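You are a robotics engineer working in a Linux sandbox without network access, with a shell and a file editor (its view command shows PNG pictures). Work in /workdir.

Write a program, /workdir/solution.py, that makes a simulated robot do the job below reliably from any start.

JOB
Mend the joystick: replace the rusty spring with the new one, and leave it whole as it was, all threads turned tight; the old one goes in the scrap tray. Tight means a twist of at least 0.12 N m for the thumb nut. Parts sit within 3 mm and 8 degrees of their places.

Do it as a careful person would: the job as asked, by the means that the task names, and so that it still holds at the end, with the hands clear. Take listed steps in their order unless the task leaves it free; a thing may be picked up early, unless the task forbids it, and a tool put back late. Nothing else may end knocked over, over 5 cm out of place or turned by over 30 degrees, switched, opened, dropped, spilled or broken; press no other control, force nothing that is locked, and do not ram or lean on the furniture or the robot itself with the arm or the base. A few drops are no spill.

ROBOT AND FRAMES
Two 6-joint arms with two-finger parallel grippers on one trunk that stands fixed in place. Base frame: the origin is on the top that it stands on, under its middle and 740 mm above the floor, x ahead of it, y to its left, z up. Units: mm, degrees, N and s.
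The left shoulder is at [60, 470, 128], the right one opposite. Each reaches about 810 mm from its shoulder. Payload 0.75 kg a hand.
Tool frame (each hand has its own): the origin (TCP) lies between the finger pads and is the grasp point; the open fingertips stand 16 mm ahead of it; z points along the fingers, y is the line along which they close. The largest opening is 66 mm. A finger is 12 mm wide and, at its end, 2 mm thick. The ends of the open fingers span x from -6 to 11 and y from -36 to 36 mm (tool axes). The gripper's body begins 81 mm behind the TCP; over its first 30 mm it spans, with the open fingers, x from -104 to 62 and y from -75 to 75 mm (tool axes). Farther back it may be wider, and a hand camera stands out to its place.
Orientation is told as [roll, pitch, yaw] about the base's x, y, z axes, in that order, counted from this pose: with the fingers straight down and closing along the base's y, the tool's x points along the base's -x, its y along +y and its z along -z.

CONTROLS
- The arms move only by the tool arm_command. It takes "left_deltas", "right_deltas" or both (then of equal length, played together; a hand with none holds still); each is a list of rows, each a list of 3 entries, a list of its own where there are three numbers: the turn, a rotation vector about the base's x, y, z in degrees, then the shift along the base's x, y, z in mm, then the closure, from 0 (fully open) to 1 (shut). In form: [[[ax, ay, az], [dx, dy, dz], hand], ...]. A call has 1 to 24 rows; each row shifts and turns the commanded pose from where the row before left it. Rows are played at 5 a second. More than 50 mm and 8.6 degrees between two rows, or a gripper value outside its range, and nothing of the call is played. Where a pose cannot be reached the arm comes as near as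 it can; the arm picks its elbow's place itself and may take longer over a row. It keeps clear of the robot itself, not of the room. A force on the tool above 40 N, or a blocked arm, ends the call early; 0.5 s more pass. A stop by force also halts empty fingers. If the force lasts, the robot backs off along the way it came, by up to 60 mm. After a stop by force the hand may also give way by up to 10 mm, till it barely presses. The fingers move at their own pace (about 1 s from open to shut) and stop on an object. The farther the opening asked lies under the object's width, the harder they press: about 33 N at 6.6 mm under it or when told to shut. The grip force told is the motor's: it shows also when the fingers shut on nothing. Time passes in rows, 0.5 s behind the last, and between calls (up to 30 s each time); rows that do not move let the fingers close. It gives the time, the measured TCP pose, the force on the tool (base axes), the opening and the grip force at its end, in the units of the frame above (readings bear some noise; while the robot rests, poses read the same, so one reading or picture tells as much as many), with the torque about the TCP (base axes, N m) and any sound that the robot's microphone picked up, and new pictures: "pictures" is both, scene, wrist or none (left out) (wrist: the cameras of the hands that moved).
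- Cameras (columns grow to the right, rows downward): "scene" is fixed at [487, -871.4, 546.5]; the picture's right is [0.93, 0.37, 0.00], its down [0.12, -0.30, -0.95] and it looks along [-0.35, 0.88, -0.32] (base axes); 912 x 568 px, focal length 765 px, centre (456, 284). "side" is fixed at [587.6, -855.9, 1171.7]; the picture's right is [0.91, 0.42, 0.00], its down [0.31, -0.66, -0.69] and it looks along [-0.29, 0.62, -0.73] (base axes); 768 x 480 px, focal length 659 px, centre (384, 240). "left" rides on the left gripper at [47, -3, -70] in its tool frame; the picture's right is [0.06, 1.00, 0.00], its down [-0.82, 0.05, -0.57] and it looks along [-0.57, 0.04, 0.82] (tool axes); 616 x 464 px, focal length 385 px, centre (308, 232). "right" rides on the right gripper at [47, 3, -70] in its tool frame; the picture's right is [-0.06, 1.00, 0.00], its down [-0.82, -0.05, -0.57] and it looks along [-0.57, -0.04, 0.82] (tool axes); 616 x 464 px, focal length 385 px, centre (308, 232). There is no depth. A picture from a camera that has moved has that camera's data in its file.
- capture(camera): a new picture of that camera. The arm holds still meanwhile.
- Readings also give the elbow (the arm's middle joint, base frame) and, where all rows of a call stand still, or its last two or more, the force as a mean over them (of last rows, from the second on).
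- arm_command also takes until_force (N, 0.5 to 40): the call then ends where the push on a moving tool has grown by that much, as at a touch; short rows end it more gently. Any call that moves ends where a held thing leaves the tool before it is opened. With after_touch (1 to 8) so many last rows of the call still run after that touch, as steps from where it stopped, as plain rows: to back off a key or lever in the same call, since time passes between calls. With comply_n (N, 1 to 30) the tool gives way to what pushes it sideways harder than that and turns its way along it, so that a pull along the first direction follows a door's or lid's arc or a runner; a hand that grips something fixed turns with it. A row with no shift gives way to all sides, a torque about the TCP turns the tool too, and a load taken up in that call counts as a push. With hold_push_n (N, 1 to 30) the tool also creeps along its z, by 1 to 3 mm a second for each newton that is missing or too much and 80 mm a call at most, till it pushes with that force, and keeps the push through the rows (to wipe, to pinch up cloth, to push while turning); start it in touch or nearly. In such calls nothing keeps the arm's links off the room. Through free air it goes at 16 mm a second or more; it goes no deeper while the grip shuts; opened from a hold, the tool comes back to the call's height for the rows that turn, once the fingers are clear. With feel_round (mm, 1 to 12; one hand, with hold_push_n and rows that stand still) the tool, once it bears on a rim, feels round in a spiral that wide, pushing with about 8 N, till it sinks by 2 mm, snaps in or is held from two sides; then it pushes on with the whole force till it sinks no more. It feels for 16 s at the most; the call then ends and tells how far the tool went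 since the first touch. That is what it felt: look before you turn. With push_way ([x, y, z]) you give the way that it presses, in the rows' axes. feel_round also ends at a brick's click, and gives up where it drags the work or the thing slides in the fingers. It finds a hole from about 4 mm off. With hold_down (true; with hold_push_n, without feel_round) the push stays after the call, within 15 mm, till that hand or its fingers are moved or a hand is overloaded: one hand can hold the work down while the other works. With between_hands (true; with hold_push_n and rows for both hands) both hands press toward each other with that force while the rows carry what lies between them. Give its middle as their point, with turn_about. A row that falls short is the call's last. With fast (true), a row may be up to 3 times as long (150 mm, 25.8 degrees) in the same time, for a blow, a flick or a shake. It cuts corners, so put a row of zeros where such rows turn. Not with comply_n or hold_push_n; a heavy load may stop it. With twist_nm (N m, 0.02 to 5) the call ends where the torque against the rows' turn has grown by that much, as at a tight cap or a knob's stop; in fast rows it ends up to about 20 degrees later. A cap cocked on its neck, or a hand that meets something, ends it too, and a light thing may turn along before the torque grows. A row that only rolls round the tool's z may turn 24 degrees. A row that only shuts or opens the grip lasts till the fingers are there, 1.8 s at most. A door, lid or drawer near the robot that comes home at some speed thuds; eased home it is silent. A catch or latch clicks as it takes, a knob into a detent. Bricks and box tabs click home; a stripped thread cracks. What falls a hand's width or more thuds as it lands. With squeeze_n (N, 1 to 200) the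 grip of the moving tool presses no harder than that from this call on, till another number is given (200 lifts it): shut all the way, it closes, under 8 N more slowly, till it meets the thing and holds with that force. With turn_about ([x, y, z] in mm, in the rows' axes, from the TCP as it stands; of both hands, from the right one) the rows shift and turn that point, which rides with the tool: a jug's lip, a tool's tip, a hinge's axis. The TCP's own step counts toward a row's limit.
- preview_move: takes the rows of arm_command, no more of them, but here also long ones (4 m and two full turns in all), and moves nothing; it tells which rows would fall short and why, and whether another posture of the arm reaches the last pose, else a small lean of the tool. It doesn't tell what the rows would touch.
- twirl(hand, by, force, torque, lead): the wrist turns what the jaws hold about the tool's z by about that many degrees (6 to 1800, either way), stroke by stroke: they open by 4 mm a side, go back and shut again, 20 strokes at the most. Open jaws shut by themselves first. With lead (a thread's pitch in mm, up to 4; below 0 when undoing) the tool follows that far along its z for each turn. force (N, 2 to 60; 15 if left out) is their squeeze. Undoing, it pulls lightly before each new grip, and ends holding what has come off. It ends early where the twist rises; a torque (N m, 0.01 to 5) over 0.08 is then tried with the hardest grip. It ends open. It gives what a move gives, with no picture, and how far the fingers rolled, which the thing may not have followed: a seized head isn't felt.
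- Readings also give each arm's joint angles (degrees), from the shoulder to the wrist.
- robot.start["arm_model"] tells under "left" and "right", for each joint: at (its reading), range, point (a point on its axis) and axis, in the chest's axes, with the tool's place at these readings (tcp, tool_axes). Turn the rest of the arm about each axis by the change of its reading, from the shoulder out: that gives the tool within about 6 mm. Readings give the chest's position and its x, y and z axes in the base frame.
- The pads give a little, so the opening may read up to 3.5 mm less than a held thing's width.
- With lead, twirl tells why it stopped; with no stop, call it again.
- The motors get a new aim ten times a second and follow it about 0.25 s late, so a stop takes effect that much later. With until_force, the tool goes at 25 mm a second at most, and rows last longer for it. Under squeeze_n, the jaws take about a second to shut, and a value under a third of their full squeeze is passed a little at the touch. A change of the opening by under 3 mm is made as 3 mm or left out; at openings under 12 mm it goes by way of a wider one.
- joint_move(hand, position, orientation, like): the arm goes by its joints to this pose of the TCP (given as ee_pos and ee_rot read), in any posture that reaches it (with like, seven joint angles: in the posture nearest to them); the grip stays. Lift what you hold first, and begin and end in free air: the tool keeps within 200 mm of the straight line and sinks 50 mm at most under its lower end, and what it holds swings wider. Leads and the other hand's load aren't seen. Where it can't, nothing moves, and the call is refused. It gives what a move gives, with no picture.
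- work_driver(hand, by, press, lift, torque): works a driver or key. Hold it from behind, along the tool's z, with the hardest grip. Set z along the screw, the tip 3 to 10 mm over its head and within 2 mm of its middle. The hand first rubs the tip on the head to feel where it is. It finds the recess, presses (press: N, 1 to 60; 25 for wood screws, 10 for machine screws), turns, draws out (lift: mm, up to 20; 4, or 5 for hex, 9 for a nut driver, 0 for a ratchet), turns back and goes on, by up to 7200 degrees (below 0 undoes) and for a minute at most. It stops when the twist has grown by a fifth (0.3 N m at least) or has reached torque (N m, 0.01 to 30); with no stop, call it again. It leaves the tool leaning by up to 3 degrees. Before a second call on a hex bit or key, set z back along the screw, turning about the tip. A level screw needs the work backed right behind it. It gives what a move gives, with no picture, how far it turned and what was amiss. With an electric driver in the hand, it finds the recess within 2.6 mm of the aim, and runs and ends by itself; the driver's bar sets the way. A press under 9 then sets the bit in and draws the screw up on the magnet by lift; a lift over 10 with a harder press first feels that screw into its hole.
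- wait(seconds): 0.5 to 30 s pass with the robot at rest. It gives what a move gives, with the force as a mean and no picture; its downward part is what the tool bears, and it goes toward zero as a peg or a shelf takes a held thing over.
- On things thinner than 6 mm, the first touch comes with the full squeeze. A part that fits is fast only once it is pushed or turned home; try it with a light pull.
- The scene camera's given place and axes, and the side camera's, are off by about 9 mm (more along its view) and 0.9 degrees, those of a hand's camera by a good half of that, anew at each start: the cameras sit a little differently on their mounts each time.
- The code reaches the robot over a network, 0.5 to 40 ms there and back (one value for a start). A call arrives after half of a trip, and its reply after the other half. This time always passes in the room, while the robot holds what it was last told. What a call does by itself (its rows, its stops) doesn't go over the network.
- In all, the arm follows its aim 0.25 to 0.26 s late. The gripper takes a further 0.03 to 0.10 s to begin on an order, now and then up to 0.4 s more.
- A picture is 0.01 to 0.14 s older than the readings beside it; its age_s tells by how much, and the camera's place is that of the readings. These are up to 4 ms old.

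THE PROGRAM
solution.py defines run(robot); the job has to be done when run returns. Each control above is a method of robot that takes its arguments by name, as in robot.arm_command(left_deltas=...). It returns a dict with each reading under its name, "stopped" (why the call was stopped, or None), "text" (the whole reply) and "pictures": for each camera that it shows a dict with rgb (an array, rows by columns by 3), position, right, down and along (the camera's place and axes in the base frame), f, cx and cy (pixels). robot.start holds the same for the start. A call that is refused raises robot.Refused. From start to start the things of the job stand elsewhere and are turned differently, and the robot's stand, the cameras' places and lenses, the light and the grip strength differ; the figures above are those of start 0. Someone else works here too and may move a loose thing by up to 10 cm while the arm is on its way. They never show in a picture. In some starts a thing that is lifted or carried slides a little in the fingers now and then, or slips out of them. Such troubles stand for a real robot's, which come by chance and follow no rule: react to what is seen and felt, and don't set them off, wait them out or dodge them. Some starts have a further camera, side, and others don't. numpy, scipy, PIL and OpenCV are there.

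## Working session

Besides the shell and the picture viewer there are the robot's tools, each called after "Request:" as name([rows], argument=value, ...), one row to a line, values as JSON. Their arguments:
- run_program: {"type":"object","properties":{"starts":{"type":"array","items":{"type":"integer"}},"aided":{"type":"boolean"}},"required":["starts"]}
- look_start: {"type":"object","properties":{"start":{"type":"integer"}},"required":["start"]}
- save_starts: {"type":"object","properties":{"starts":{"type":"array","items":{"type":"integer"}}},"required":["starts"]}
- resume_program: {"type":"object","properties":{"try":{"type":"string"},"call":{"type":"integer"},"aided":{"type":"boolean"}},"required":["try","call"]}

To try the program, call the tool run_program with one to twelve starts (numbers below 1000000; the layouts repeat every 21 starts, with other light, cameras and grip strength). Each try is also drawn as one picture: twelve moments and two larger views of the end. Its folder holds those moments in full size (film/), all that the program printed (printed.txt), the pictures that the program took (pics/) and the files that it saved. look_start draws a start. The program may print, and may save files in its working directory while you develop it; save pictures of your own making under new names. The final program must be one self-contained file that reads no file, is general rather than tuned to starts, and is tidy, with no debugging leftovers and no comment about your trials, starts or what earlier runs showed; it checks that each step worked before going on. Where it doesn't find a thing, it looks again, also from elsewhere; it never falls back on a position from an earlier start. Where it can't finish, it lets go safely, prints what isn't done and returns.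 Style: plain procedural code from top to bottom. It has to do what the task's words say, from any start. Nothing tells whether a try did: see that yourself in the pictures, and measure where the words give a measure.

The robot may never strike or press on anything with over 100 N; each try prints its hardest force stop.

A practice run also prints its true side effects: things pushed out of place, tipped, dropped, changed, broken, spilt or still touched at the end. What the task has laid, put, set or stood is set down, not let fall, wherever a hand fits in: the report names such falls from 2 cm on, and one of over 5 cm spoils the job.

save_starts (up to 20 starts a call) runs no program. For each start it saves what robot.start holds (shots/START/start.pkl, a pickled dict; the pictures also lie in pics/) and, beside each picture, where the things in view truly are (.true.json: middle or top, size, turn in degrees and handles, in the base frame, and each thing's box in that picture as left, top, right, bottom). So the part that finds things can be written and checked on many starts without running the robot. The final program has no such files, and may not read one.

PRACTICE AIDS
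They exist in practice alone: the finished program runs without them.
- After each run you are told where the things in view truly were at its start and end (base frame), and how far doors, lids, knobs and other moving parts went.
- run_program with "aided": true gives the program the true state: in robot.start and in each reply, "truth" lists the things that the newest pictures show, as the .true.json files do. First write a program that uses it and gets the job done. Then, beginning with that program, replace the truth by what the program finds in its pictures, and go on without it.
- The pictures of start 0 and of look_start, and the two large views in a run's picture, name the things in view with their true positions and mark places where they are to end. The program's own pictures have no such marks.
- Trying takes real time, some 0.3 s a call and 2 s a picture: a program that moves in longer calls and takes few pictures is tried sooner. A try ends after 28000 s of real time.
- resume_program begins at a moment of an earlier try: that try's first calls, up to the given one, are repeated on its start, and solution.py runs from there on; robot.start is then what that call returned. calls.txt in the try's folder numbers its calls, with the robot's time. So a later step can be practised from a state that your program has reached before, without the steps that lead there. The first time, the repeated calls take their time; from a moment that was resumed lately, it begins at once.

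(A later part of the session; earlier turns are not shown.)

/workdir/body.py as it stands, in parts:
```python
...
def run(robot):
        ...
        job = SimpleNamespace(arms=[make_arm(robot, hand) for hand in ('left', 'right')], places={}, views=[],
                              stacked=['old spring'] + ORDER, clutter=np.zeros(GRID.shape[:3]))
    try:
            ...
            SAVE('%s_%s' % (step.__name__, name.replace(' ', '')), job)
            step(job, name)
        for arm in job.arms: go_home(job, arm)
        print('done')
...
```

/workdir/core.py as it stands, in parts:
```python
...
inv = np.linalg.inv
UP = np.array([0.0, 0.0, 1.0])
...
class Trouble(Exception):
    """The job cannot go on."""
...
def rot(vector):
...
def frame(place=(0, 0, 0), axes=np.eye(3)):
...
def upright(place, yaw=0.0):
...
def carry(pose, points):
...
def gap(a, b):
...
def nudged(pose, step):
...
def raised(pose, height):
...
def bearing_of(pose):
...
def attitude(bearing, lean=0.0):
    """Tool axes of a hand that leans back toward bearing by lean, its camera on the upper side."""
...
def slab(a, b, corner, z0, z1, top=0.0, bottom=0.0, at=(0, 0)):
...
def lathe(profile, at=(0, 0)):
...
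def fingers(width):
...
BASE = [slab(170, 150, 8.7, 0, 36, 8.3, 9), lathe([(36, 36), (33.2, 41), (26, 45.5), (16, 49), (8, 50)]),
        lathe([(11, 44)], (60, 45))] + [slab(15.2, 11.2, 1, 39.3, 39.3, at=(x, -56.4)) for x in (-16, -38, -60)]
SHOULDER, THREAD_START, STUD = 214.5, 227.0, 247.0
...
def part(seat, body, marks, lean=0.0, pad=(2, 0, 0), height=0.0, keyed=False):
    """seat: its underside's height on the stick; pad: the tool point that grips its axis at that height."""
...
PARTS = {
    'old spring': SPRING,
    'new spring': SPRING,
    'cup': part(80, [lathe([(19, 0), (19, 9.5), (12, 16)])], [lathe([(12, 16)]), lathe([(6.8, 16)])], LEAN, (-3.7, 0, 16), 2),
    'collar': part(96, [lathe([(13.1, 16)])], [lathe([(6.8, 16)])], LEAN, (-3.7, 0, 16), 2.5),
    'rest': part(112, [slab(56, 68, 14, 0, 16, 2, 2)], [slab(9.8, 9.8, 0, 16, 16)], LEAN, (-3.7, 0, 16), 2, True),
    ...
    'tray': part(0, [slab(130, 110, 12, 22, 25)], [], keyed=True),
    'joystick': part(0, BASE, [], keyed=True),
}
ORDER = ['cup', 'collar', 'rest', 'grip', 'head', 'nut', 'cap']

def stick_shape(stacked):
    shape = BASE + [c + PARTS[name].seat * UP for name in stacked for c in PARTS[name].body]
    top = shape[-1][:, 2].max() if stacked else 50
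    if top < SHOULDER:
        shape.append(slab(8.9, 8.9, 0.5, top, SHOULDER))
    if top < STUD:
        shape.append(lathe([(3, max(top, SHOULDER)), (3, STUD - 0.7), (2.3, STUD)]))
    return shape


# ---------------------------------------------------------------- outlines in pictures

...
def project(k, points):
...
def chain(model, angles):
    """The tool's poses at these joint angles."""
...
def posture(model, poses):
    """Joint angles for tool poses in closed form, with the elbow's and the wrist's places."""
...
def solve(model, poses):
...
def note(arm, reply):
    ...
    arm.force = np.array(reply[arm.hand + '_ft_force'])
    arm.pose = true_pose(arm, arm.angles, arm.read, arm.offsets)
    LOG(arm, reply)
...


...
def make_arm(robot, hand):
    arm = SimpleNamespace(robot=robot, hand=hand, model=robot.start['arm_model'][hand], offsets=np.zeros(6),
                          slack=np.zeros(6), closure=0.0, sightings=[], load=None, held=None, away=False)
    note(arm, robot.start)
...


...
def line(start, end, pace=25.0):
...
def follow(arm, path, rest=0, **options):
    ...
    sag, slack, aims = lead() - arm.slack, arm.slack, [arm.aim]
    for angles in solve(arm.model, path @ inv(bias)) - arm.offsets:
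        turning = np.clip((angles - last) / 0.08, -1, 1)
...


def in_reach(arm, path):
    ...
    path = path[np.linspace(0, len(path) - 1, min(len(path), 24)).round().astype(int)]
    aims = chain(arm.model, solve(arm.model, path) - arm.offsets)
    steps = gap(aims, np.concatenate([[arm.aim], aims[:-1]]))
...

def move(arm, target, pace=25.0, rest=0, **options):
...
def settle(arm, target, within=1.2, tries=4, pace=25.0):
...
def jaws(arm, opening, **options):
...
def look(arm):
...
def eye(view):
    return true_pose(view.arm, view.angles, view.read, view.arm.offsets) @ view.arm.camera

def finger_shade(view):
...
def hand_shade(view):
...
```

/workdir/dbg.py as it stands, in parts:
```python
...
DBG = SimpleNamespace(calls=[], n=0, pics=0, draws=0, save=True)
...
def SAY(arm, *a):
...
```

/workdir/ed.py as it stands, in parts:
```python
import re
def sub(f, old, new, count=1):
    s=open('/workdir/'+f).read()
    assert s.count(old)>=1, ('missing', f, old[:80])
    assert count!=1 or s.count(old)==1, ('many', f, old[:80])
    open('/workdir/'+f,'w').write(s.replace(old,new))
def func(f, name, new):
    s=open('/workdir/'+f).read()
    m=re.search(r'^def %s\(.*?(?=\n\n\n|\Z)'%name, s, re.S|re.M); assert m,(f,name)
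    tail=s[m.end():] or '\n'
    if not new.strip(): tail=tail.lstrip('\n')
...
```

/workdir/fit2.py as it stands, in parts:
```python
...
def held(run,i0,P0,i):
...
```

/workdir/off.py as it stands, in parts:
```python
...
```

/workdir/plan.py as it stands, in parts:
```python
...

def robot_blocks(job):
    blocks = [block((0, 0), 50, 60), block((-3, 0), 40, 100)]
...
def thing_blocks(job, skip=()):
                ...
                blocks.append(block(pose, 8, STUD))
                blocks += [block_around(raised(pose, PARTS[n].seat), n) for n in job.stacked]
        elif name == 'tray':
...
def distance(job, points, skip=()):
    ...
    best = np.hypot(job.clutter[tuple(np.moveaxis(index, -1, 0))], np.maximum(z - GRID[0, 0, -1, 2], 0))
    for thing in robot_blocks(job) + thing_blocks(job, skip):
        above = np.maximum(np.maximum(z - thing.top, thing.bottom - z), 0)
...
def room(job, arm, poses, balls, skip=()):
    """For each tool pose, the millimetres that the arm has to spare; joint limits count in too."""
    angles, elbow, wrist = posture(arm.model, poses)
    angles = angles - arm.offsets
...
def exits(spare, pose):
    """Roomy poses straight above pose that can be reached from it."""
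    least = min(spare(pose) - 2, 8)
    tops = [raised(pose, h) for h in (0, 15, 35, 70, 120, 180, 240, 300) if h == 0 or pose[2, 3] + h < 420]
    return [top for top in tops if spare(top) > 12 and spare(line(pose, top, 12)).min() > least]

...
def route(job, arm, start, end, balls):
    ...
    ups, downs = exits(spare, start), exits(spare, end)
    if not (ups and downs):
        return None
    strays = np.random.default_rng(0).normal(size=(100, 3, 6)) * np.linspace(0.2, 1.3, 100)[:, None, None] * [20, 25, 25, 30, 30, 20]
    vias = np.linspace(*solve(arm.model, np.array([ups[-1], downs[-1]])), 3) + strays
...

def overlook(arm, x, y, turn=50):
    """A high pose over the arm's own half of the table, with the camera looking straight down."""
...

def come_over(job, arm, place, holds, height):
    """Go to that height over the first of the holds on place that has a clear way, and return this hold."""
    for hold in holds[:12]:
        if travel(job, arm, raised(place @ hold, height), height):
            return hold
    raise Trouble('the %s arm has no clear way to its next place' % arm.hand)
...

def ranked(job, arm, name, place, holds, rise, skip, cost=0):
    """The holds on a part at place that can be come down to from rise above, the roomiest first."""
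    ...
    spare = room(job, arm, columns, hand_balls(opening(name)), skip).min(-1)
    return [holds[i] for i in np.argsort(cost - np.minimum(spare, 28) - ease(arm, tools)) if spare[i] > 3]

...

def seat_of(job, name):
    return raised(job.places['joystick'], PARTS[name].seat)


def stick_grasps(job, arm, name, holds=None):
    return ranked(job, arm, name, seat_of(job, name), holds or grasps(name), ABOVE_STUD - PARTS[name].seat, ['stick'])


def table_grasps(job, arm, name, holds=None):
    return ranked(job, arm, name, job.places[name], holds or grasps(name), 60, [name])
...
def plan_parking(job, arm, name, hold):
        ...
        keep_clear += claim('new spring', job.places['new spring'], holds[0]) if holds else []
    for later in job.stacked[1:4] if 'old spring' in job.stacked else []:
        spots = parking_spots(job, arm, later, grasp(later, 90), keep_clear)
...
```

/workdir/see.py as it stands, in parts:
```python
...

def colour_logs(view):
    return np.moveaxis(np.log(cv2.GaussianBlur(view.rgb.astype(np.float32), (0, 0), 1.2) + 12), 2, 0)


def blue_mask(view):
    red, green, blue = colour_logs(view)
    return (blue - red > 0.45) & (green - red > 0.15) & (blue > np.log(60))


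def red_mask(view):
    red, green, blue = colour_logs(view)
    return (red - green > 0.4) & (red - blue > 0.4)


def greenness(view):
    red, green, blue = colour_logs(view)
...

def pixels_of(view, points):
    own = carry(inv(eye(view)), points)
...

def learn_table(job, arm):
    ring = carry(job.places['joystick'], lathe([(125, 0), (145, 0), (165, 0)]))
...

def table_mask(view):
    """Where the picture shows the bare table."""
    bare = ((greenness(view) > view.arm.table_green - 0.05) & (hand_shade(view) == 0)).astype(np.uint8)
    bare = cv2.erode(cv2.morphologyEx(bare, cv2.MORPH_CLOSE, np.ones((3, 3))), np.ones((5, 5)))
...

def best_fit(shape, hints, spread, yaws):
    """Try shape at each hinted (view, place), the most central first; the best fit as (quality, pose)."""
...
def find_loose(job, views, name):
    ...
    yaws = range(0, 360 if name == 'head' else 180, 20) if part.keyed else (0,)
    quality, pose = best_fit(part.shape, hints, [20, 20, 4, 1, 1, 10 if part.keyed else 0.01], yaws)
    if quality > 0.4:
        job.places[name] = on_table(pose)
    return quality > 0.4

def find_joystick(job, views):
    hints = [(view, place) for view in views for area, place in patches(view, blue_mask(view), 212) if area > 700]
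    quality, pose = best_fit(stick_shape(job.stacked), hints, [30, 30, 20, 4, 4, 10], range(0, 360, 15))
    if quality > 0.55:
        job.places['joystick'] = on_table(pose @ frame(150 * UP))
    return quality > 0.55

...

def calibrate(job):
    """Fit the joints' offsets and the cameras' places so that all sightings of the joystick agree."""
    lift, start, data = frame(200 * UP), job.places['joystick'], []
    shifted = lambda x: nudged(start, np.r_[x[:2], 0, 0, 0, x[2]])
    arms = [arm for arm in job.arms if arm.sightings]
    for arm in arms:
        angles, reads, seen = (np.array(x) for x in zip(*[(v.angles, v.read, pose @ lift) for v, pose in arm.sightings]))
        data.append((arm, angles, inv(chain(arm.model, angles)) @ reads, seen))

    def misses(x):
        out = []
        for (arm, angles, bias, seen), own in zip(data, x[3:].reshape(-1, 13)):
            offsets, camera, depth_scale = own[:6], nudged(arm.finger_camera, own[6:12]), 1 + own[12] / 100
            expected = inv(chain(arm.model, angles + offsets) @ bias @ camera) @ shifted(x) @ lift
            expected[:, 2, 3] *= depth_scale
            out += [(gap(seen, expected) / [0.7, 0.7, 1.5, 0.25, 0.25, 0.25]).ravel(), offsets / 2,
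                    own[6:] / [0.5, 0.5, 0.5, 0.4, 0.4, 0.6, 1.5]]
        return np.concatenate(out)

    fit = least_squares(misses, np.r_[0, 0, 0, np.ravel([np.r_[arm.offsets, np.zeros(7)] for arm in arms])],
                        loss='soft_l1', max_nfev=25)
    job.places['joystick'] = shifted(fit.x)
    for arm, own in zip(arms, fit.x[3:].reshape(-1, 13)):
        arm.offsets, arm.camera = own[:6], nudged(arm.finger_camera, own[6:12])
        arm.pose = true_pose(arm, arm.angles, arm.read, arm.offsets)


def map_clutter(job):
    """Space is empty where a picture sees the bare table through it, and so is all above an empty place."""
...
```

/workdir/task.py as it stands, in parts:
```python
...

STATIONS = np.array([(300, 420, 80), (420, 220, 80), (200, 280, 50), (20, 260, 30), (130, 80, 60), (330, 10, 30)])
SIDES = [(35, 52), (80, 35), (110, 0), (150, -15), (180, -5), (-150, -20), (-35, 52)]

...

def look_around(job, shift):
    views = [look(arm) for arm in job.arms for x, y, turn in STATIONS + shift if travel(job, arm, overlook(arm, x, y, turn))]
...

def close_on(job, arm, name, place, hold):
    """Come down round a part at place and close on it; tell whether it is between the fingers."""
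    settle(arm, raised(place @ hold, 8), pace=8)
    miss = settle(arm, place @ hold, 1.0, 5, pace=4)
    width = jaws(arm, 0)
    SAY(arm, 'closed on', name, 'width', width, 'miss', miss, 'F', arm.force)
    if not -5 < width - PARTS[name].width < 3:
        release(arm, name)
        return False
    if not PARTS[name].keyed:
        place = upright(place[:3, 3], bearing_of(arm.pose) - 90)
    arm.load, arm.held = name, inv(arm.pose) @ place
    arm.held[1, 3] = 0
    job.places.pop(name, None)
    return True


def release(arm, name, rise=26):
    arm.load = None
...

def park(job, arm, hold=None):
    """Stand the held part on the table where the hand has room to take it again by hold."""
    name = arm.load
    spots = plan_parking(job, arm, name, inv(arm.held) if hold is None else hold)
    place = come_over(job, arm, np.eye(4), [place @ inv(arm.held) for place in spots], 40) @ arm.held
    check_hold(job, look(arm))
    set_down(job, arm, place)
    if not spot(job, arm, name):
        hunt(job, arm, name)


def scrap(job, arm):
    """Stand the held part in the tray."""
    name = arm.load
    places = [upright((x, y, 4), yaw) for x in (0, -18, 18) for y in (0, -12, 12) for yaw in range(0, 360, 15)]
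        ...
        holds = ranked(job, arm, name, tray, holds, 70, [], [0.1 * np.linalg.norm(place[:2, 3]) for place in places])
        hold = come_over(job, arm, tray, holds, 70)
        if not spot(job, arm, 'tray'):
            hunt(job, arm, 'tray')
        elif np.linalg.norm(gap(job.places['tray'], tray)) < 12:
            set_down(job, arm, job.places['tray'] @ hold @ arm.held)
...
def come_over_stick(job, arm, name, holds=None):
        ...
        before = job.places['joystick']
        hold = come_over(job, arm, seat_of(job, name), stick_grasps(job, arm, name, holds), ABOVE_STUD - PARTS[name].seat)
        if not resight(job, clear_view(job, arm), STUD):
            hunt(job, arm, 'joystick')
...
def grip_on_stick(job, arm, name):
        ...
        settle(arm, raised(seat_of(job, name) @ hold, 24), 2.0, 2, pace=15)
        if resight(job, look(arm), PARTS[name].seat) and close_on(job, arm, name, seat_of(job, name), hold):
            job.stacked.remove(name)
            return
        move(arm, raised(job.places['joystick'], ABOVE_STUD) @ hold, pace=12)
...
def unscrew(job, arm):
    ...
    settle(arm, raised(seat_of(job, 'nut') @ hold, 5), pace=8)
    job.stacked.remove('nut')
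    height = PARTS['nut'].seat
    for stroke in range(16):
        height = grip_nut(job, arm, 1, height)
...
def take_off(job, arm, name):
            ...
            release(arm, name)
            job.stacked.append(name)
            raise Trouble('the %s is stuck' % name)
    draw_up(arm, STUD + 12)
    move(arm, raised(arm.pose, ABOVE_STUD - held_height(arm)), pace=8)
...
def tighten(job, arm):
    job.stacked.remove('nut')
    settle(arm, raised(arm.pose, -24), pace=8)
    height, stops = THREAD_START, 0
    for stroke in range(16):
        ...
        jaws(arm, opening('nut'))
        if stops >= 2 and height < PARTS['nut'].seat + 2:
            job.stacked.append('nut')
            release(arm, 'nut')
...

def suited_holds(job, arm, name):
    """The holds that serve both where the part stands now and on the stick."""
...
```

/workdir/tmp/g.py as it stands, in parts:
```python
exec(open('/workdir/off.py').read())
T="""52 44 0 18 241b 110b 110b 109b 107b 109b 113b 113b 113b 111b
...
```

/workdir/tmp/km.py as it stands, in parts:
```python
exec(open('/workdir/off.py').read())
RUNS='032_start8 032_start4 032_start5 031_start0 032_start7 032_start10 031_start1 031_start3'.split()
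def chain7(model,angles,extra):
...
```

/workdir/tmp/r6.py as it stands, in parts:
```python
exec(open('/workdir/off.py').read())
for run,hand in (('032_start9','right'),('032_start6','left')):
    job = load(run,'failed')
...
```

```bash
cd /workdir
cat > tmp/e2.py <<'E'
import sys; sys.path.insert(0,'/workdir')
from ed import *
# ---- mount
sub('core.py',"arm.pose = true_pose(arm, arm.angles, arm.read, arm.offsets)","arm.pose = true_pose(arm, arm.angles, arm.read)")
func('core.py','true_pose','''
def true_pose(arm, angles, read):
    return arm.mount @ chain(arm.model, angles + arm.offsets) @ inv(chain(arm.model, angles)) @ read


def readings_at(arm, poses):
    return solve(arm.model, inv(arm.mount) @ poses) - arm.offsets
''')
sub('core.py',"""offsets=np.zeros(6),
                          slack""","""offsets=np.zeros(6),
                          mount=np.eye(4), slack""")
sub('core.py',"for angles in solve(arm.model, path @ inv(bias)) - arm.offsets:","for angles in readings_at(arm, path @ inv(bias)):")
sub('core.py',"aims = chain(arm.model, solve(arm.model, path) - arm.offsets)","aims = chain(arm.model, readings_at(arm, path))")
sub('core.py',"true_pose(view.arm, view.angles, view.read, view.arm.offsets)","true_pose(view.arm, view.angles, view.read)")
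sub('plan.py',"angles, elbow, wrist = posture(arm.model, poses)","angles, elbow, wrist = posture(arm.model, inv(arm.mount) @ poses)")
func('see.py','calibrate','''
def calibrate(job):
    """Fit each arm's mounting, joint offsets and camera so that all sightings of the joystick agree."""
    lift, start, data = frame(200 * UP), job.places['joystick'], []
    shifted = lambda x: nudged(start, np.r_[x[:2], 0, 0, 0, x[2]])
    mount = lambda arm, own: frame(arm.shoulder + [*own[13:15], 0], rot([*own[15:], 0])) @ frame(-arm.shoulder)
    doubt = np.r_[[2.5] * 6, 0.5, 0.5, 0.5, 0.4, 0.4, 0.6, 1.5, 3, 3, 0.5, 0.5]
    arms = [arm for arm in job.arms if arm.sightings]
    for arm in arms:
        angles, reads, seen = (np.array(x) for x in zip(*[(v.angles, v.read, pose @ lift) for v, pose in arm.sightings]))
        data.append((arm, angles, inv(chain(arm.model, angles)) @ reads, seen))

    def misses(x):
        out = []
        for (arm, angles, bias, seen), own in zip(data, x[3:].reshape(len(arms), -1)):
            camera = mount(arm, own) @ chain(arm.model, angles + own[:6]) @ bias @ nudged(arm.finger_camera, own[6:12])
            expected = inv(camera) @ shifted(x) @ lift
            expected[:, 2, 3] *= 1 + own[12] / 100
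            out += [(gap(seen, expected) / [0.7, 0.7, 1.5, 0.2, 0.2, 0.25]).ravel(), own / doubt]
        return np.concatenate(out)

    fit = least_squares(misses, np.r_[0, 0, 0, np.ravel([np.r_[arm.offsets, np.zeros(11)] for arm in arms])],
                        loss='soft_l1', max_nfev=25)
    job.places['joystick'] = shifted(fit.x)
    for arm, own in zip(arms, fit.x[3:].reshape(len(arms), -1)):
        arm.offsets, arm.camera, arm.mount = own[:6], nudged(arm.finger_camera, own[6:12]), mount(arm, own)
        arm.pose = true_pose(arm, arm.angles, arm.read)
''')
# ---- colours
func('see.py','colour_logs','''
def colour_logs(view):
    """The picture's red, green and blue as logarithms, counted from the table's colour."""
    return np.moveaxis(np.log(cv2.GaussianBlur(view.rgb.astype(np.float32), (0, 0), 1.2) + 12) - view.arm.table_colour, 2, 0)


def learn_table(arm, views):
    arm.table_colour = np.zeros(3)
    colours = np.concatenate([colour_logs(view)[:, finger_shade(view) == 0].T for view in views])
    green = colours @ [-0.5, 1, -0.5]
    arm.table_colour = np.median(colours[green > np.median(green)], 0)
''')
s=open('/workdir/see.py').read()
i=s.rindex('def learn_table(job, arm)'); j=s.index('def table_mask'); s=s[:i]+s[j:]
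i=s.index('def greenness'); j=s.index('def pixels_of'); s=s[:i]+s[j:]
open('/workdir/see.py','w').write(s)
sub('see.py',"(blue - red > 0.45) & (green - red > 0.15) & (blue > np.log(60))","(blue - red > 0.22) & (blue - green > 0.24) & (blue > -0.7)")
sub('see.py',"(red - green > 0.4) & (red - blue > 0.4)","(red - green > 0.5) & (red - blue > 0.4)")
sub('see.py',"""    bare = ((greenness(view) > view.arm.table_green - 0.05) & (hand_shade(view) == 0)).astype(np.uint8)""","""    red, green, blue = colour_logs(view)
    bare = ((green - (red + blue) / 2 > -0.05) & (hand_shade(view) == 0)).astype(np.uint8)""")
# ---- survey
func('plan.py','overlook','''
def overlook(arm, x, y, turn=50, lean=35):
    """A high pose over the arm's own half of the table; at a lean of 35 degrees the camera looks straight down."""
    place = np.array([x, y * np.sign(arm.shoulder[1]), 370.0])
    return frame(place, attitude(off_shoulder(arm, place, turn), lean))
''')
sub('task.py',"STATIONS = np.array([(300, 420, 80), (420, 220, 80), (200, 280, 50), (20, 260, 30), (130, 80, 60), (330, 10, 30)])",
"STATIONS = np.array([(300, 420, 80), (420, 220, 80), (200, 280, 50), (20, 260, 30), (130, 80, 60), (330, 10, 30)])\nROUNDS = [((0, 0, 0), 35), ((30, -40, -25), 25), ((-20, -10, 30), 15)]")
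func('task.py','look_around','''
def look_around(job, shift, lean):
    views = [look(arm) for arm in job.arms for station in STATIONS + shift if travel(job, arm, overlook(arm, *station, lean))]
    job.views += views
    return views
''')
func('task.py','survey','''
def learn_cameras(job):
    """Find each hand camera's place and the table's colour in it; tell whether the fingers were made out."""
    qualities = []
    for arm in job.arms:
        views = [view for view in job.views if view.arm is arm]
        quality, arm.finger_camera = max(map(find_camera, views), key=lambda fit: fit[0])
        arm.camera = arm.finger_camera
        learn_table(arm, views)
        qualities.append(quality)
        SAY(arm, 'camera q %.2f' % quality, gap(arm.camera, arm.told_camera))
    return min(qualities) > 0.6


def survey(job):
    for shift, lean in ROUNDS:
        views = look_around(job, shift, lean)
        if learn_cameras(job) and find_joystick(job, views) and measure_arms(job):
            break
    else:
        raise Trouble('the joystick was not found')
    for arm in job.arms: SAY(arm, 'offsets', arm.offsets, 'cam', gap(arm.camera, arm.finger_camera), 'mount', gap(arm.mount @ frame(arm.shoulder), frame(arm.shoulder)), 'J', job.places['joystick'][:3, 3], round(bearing_of(job.places['joystick']), 1))
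    for name in ('tray', 'new spring'):
        if not (find_loose(job, job.views, name) or any(find_loose(job, look_around(job, *r), name) for r in ROUNDS[1:])):
            raise Trouble('the %s was not found' % name)
    map_clutter(job)
''')
# ---- room
func('plan.py','robot_blocks','''
def robot_blocks(job, margin=0):
    shapes = [((0, 0), 50, 60, (0, 0)), ((-3, 0), 40, 100, (0, 0))]
    for arm in job.arms:
        x, y, _ = arm.shoulder
        shapes += [((x, y), 108, 15, (0, 0)), ((x, y), 75, 85, (0, 0)), ((x, y), 55, 165, (0, 0)), ((x - 130, y), 10, 55, (65, 45))]
    post = [block((24 - 0.32 * z, 0), 28, z + 30, bottom=z - 30) for z in range(130, 560, 60)]
    return post + [block(place, radius + margin, top + margin, half) for place, radius, top, half in shapes]
''')
sub('plan.py',"for thing in robot_blocks(job) + thing_blocks(job, skip):","for thing in robot_blocks(job, 8) + thing_blocks(job, skip):")
sub('plan.py',"return [top for top in tops if spare(top) > 12 and spare(line(pose, top, 12)).min() > least]","return [top for top in tops if spare(top) > 12 and spare(line(pose, top, 12)).min() > least] or [pose]")
sub('plan.py',"""    if not (ups and downs):
        return None
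""","")
sub('plan.py','''"""Roomy poses straight above pose that can be reached from it."""''','''"""Roomy poses straight above pose that can be reached from it; if there are none, pose itself."""''')
func('plan.py','come_over','''
def come_over(job, arm, place, holds, height):
    """Go to that height over the first of the holds on place that has a clear way; that hold, or None."""
    return next((hold for hold in holds[:12] if travel(job, arm, raised(place @ hold, height), height)), None)
''')
sub('plan.py',"def ranked(job, arm, name, place, holds, rise, skip, cost=0):","def ranked(job, arm, name, place, holds, rise, skip, cost=0, least=2):")
sub('plan.py',"if spare[i] > 3]","if spare[i] > least]")
func('plan.py','table_grasps','''
def table_grasps(job, arm, name, holds=None, least=2):
    return ranked(job, arm, name, job.places[name], grasps(name) if holds is None else holds, 60, [name], 0, least)
''')
E
python3 tmp/e2.py; cat > tmp/s2.py <<'E'
exec(open('/workdir/off.py').read())
import io
for run in ('032_start2','032_start8','032_start9','032_start7','031_start0'):
    job=load(run); old=job.places.get('joystick'); allv=job.views; job.views=allv[:12] if run!='032_start2' else allv[:12]
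    cal=[(a.offsets,a.sightings) for a in job.arms]
    for a in job.arms: a.mount=np.eye(4); a.offsets=np.zeros(6)
    OUT=io.StringIO(); job.places={}
    ok=learn_cameras(job), find_joystick(job,job.views)
    print(run,ok,job.places['joystick'][:2,3],[ (v.number,round(a)) for v in job.views for a,p in patches(v,blue_mask(v),212) if a>700])
    if old is not None:
        job.places['joystick']=old; job.views=allv
        for a,(o,s) in zip(job.arms,cal): a.offsets=o
        calibrate(job); print('  J',job.places['joystick'][:2,3],[gap(a.mount@frame(a.shoulder),frame(a.shoulder))[[0,1,3,4]] for a in job.arms], find_loose(job,job.views,'tray'),find_loose(job,job.views,'new spring'),job.places['tray'][:2,3],job.places['new spring'][:2,3])
arm=job.arms[0]; job.places={}; job.clutter[:]=0
for shift,lean in ROUNDS: print([int(room(job,arm,overlook(arm,*s,lean),hand_balls(66))) for s in STATIONS+shift])
E
python3 tmp/s2.py
```

```text
032_start2 (np.True_, np.True_) [105.2 160.2] [(2, 1627), (4, 1530)]
032_start8 (np.True_, np.True_) [157.9  85. ] [(4, 1571), (10, 1700), (11, 1917)]
  J [150.3 101.1] [array([ 0. ,  2.1, -0.2,  0.8]), array([-0. , -2.1, -0. ,  0.2])] True True [  81.9 -199.5] [ 19.9 266.9]
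032_start9 (np.True_, np.True_) [145.6 107.7] [(3, 813), (4, 1641), (10, 2095), (11, 1620)]
  J [152.8 100. ] [array([-0. , -0.6,  0.2, -0.3]), array([ 0. ,  0.6, -0.1, -0. ])] True True [220.9 376.8] [ 269.1 -185.7]
032_start7 (np.True_, np.True_) [161.7 102.9] [(4, 1567), (10, 1942), (11, 1826)]
  J [144.3  97.2] [array([ 0.2,  0.5, -0.4,  0. ]), array([-0.2, -0.5, -0.5, -0.5])] True True [  74.1 -202.9] [137.1 223.7]
031_start0 (np.True_, np.True_) [150.8  88.3] [(2, 1076), (4, 1465), (10, 1884), (11, 1831)]
  J [148.8  97.6] [array([ 0.2,  1.9, -0.4, -0.5]), array([-0.2, -1.9,  0. , -0. ])] True True [215.6 399.4] [ 247.4 -161.3]
[76, 76, 76, 76, 76, 70]
[74, -276, 74, 31, 74, -276]
[73, -276, 73, 73, -16, -276]
```

```bash
cd /workdir && cat > tmp/s3.py <<'E'
exec(open('/workdir/off.py').read())
job=load('032_start9')
for a in job.arms: a.mount=np.eye(4); learn_table(a,[v for v in job.views[:12] if v.arm is a])
calibrate(job); job.places.pop('tray'); DBG.save=True; os.chdir('/workdir/runs'); os.makedirs('zz',exist_ok=True); os.chdir('zz')
find_loose(job,job.views,'tray')
E
rm -rf runs/zz; python3 tmp/s3.py | cut -c1-120; ls runs/zz; python3 ov.py zz $(ls runs/zz | cut -c2-4 | uniq | head -2)
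```

```text
[l c128 v23 t122] hint v0 [220.7 401.1   0. ] q 0.74 [219.3 401.9  -6.5] 90
[r c128 v23 t153] hint v22 [222.  397.5   0. ] q 0.92 [220.9 376.8  -3.7] 90
o000_000.png
o022_001.png
```

View /workdir/tmp/m.png

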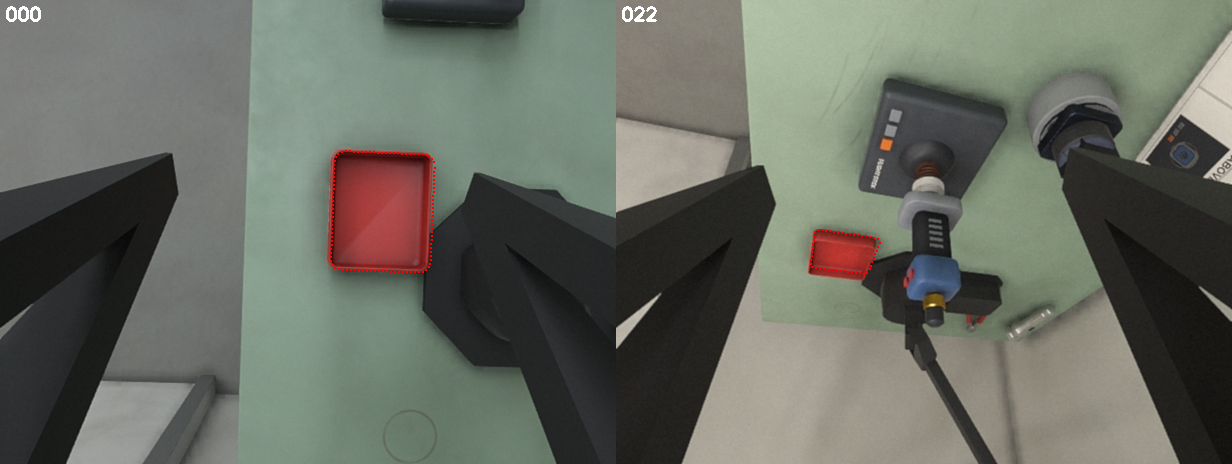

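```bash
cd /workdir && grep -c "arm.mount" core.py see.py plan.py && cat > tmp/e3.py <<'E'
import sys; sys.path.insert(0,'/workdir')
from ed import *
func('see.py','best_fit','''
def best_fit(shape, hints, spread, yaws, enough):
    """Try shape at each hinted (view, place); of the fits that are good enough, near ones count for more."""
    off_centre = lambda hint: np.linalg.norm(project(hint[0].k, carry(inv(eye(hint[0])), hint[1])) - [308, 150])
    best, most = None, -np.inf
    for view, place in sorted(hints, key=off_centre)[:12]:
        pose, quality = match(view, shape, upright(place), hand_shade(view), spread, 30, yaws)
        merit = quality - (np.linalg.norm(eye(view)[:3, 3] - place) - 450) / 800
        SAY(view.arm, 'hint v%d' % view.number, place, 'q %.2f merit %.2f' % (quality, merit), pose[:3, 3], round(bearing_of(pose)))
        if quality > enough and merit > most:
            best, most = pose, merit
        if most > 0.85:
            break
    return best
''')
sub('see.py',"""    quality, pose = best_fit(part.shape, hints, [20, 20, 4, 1, 1, 10 if part.keyed else 0.01], yaws)
    if quality > 0.4:
        job.places[name] = on_table(pose)
    return quality > 0.4""","""    pose = best_fit(part.shape, hints, [20, 20, 4, 1, 1, 10 if part.keyed else 0.01], yaws, 0.4)
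    if pose is not None:
        job.places[name] = on_table(pose)
    return pose is not None""")
sub('see.py',"""    quality, pose = best_fit(stick_shape(job.stacked), hints, [30, 30, 20, 4, 4, 10], range(0, 360, 15))
    if quality > 0.55:
        job.places['joystick'] = on_table(pose @ frame(150 * UP))
    return quality > 0.55""","""    pose = best_fit(stick_shape(job.stacked), hints, [30, 30, 20, 4, 4, 10], range(0, 360, 15), 0.55)
    if pose is not None:
        job.places['joystick'] = on_table(pose @ frame(150 * UP))
    return pose is not None""")

# the stack as a dict: name -> height of its underside
func('core.py','stick_shape','''
def stick_shape(stacked):
    """The joystick with these parts on it, each with its underside at the given height."""
    shape = BASE + [cloud + height * UP for name, height in stacked.items() for cloud in PARTS[name].body]
    top = shape[-1][:, 2].max() if stacked else 50
    if top < SHOULDER:
        shape.append(slab(8.9, 8.9, 0.5, top, SHOULDER))
    if top < STUD:
        shape.append(lathe([(3, max(top, SHOULDER)), (3, STUD - 0.7), (2.3, STUD)]))
    return shape
''')
sub('plan.py',"blocks += [block_around(raised(pose, PARTS[n].seat), n) for n in job.stacked]","blocks += [block_around(raised(pose, height), n) for n, height in job.stacked.items()]")
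sub('plan.py',"for later in job.stacked[1:4] if","for later in list(job.stacked)[1:4] if")
func('plan.py','seat_of','''
def seat_of(job, name):
    """Where a part is on the stick, or else where it belongs."""
    return raised(job.places['joystick'], job.stacked.get(name, PARTS[name].seat))
''')
func('plan.py','stick_grasps','''
def stick_grasps(job, arm, name, holds=None):
    seat = seat_of(job, name)
    return ranked(job, arm, name, seat, holds or grasps(name), ABOVE_STUD - seat[2, 3], ['stick'])
''')

func('task.py','close_on','''
def close_on(job, arm, name, place, hold):
    """Come down round a part at place and close on it; tell whether it is between the fingers."""
    settle(arm, raised(place @ hold, 8), pace=8)
    miss = settle(arm, place @ hold, 1.0, 5, pace=4)
    if np.linalg.norm(miss[:3]) > 4 or not -5 < jaws(arm, 0) - PARTS[name].width < 3:
        SAY(arm, 'FAILED closing on', name, 'width', arm.width, 'miss', miss, 'F', arm.force)
        release(arm, name)
        return False
    SAY(arm, 'closed on', name, 'width', arm.width, 'miss', miss, 'F', arm.force)
    if not PARTS[name].keyed:
        place = upright(place[:3, 3], bearing_of(arm.pose) - 90)
    arm.load, arm.held = name, inv(arm.pose) @ place
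    arm.held[1, 3] = 0
    job.places.pop(name, None)
    job.stacked.pop(name, None)
    return True
''')
func('task.py','pick','''
def pick(job, arm, name, holds=None):
    """Take a part from the table; tell whether one of the holds served."""
    holds = grasps(name) if holds is None else holds
    for _ in range(6):
        place = job.places[name]
        jaws(arm, opening(name))
        hold = come_over(job, arm, place, holds and table_grasps(job, arm, name, holds), 50)
        if hold is None:
            break
        if not spot(job, arm, name):
            hunt(job, arm, name)
        elif np.linalg.norm(gap(job.places[name], place)) < 12:
            if close_on(job, arm, name, job.places[name], hold):
                move(arm, raised(arm.pose, 25), pace=6, rest=2)
                check_hold(job, look(arm))
                return True
            holds = [other for other in holds if other is not hold]
    return False
''')
func('task.py','park','''
def park(job, arm, hold=None):
    """Stand the held part on the table where the hand has room to take it again by hold."""
    name = arm.load
    spots = plan_parking(job, arm, name, inv(arm.held) if hold is None else hold)
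    tool = come_over(job, arm, np.eye(4), [place @ inv(arm.held) for place in spots], 40)
    if tool is None:
        raise Trouble('there is no room on the table for the %s' % name)
    place = tool @ arm.held
    check_hold(job, look(arm))
    set_down(job, arm, place)
    if not spot(job, arm, name):
        hunt(job, arm, name)
''')
sub('task.py',"""        hold = come_over(job, arm, tray, holds, 70)
        if not spot""","""        hold = come_over(job, arm, tray, holds, 70)
        if hold is None:
            break
        if not spot""")
sub('task.py',"""        hold = come_over(job, arm, seat_of(job, name), stick_grasps(job, arm, name, holds), ABOVE_STUD - PARTS[name].seat)
        if not resight""","""        seat = seat_of(job, name)
        hold = come_over(job, arm, seat, stick_grasps(job, arm, name, holds), ABOVE_STUD - seat[2, 3])
        if hold is None:
            break
        if not resight""")
sub('task.py',"""        if resight(job, look(arm), PARTS[name].seat) and close_on(job, arm, name, seat_of(job, name), hold):
            job.stacked.remove(name)
            return""","""        if resight(job, look(arm), job.stacked[name]) and close_on(job, arm, name, seat_of(job, name), hold):
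            return""")
sub('task.py',"""    job.stacked.remove('nut')
    height = PARTS['nut'].seat
""","""    height = job.stacked.pop('nut')
""")
sub('task.py',"""            release(arm, name)
            job.stacked.append(name)
            raise""","""            release(arm, name)
            job.stacked[name] = PARTS[name].seat
            raise""")
sub('task.py',"""            job.stacked.append(name)
            return
        place""","""            job.stacked[name] = THREAD_START if name == 'nut' else part.seat
            return
        place""")
sub('task.py',"""    job.stacked.remove('nut')
    settle(arm, raised(arm.pose, -24), pace=8)
    height, stops = THREAD_START, 0""","""    settle(arm, raised(arm.pose, -24), pace=8)
    height, stops = job.stacked.pop('nut'), 0""")
sub('task.py',"""height < PARTS['nut'].seat + 2:
            job.stacked.append('nut')""","""height < PARTS['nut'].seat + 3:
            job.stacked['nut'] = PARTS['nut'].seat""")
s=open('/workdir/task.py').read()
s=s[:s.index('def suited_holds')]+'''def stick_holds(job, arm, name):
    """The holds on a part with which the arm could thread it onto the stick."""
    holds = stick_grasps(job, arm, name)
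    return holds if PARTS[name].keyed or not holds else grasps(name)


def clear_out(job, name):
    """Move a part that stands too cramped for its proper hold to an open place; tell whether that could be done."""
    holds = [hold for lean in (0, 20, 32, None) for hold in grasps(name, lean)]
    for arm in job.arms:
        if pick(job, arm, name, holds):
            park(job, arm, grasp(name, 90))
            return True
    return False


def make_room(job, name):
    """While the table is still empty, see to it that a part can be taken with ease later on."""
    if not any(table_grasps(job, arm, name, least=12) for arm in job.arms if stick_grasps(job, arm, name)):
        clear_out(job, name)


def fetch(job, name):
    """Pick a part up with a hold that suits the stick too, and return the arm that has it."""
    for _ in range(3):
        for arm in nearest_first(job, name) if name == 'new spring' else job.arms:
            if pick(job, arm, name, stick_holds(job, arm, name)):
                return arm
        if not clear_out(job, name):
            break
    raise Trouble('the %s could not be picked up' % name)


def remove(job, name):
    arm = nearest_first(job, 'tray')[0] if name == 'old spring' else job.arms[0]
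    if name in job.stacked:
        take_off(job, arm, name)
        (scrap if name == 'old spring' else park)(job, arm)
    elif name == 'old spring':
        scrap(job, fetch(job, name))


def install(job, name):
    if name in job.stacked:
        take_off(job, arm := job.arms[0], name)
    else:
        arm = fetch(job, name)
    put_on(job, arm)
    if name == 'nut':
        tighten(job, arm)
    move(arm, raised(arm.pose, ABOVE_STUD - PARTS[name].seat - 26), pace=12)


def find_on_stick(job, arm, name):
    """Look whether a lost part has dropped down the shaft, and how far."""
    heights = [THREAD_START] if name == 'nut' else [PARTS[name].seat] + [SHOULDER] * (name != 'cap')
    for turn, lean in SIDES[:1] + SIDES[-1:]:
        if travel(job, arm, watching(arm, job.places['joystick'][:3, 3] + heights[0] * UP, turn, lean, 345)):
            view = look(arm)
            resight(job, view, heights[0])
            for height in heights:
                pose, quality = fit_part(job, view, name, raised(job.places['joystick'], height), [3, 3, 3, 2, 2, 3])
                SAY(arm, 'on stick?', name, height, DBG.q, gap(pose, raised(job.places['joystick'], height)))
                if quality > 0.5 and np.linalg.norm(gap(pose, raised(job.places['joystick'], height))[:3]) < 9:
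                    job.stacked[name] = height
                    return True
    return False


def recover(job, arm):
    """Find the part that has slipped out of the fingers."""
    name, last = arm.load, arm.pose @ arm.held
    SAY(arm, 'SLIPPED', name, last[:3, 3], 'width', arm.width)
    release(arm, name)
    if not (np.linalg.norm((last - job.places['joystick'])[:2, 3]) < 20 and find_on_stick(job, arm, name)):
        job.places[name] = on_table(last)
        hunt(job, arm, name)


def persist(job, step, name):
    for _ in range(5):
        try:
            return step(job, name)
        except Slipped:
            recover(job, next(arm for arm in job.arms if arm.load))
    raise Trouble('the %s keeps slipping' % name)
'''
open('/workdir/task.py','w').write(s)
sub('body.py',"stacked=['old spring'] + ORDER","stacked={name: PARTS[name].seat for name in ['old spring'] + ORDER}")
sub('body.py',"            step(job, name)\n","            persist(job, step, name)\n")
E
python3 tmp/e3.py && sh mk.sh && python3 -c "import ast;ast.parse(open('solution.py').read())" && grep -n "stacked" task.py plan.py see.py | grep "append\|remove" ; cat > lint.py <<'E'
import ast,builtins,sys
src=open(sys.argv[1] if len(sys.argv)>1 else '/workdir/solution.py').read(); t=ast.parse(src)
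top=set(dir(builtins)); defs=[]
for n in t.body:
    if isinstance(n,(ast.FunctionDef,ast.ClassDef)): top.add(n.name); defs.append(n.name)
    else:
        for x in ast.walk(n):
            if isinstance(x,ast.Name) and isinstance(x.ctx,ast.Store): top.add(x.id); defs.append(x.id)
            if isinstance(x,ast.alias): top.add((x.asname or x.name).split('.')[0]); defs.append((x.asname or x.name))
used={x.id for x in ast.walk(t) if isinstance(x,ast.Name) and isinstance(x.ctx,ast.Load)}
for n in t.body:
    if isinstance(n,ast.FunctionDef):
        loc={x.id for x in ast.walk(n) if isinstance(x,ast.Name) and isinstance(x.ctx,ast.Store)}|{x.arg for x in ast.walk(n) if isinstance(x,ast.arg)}
        own=loc|{x.name for x in ast.walk(n) if isinstance(x,(ast.FunctionDef,ast.ExceptHandler))}
        ld={x.id for x in ast.walk(n) if isinstance(x,ast.Name) and isinstance(x.ctx,ast.Load)}
        if ld-own-top: print('undefined in',n.name,ld-own-top)
        if loc-ld-{'_'}: print('unused local in',n.name,loc-ld-{'_'})
print('unused top',[d for d in defs if d not in used and d!='run'],'dup',{d for d in defs if defs.count(d)>1})
E
python3 lint.py
```

```text
core.py:2
see.py:1
plan.py:1
unused local in PIC {'arm'}
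unused top [] dup set()
```

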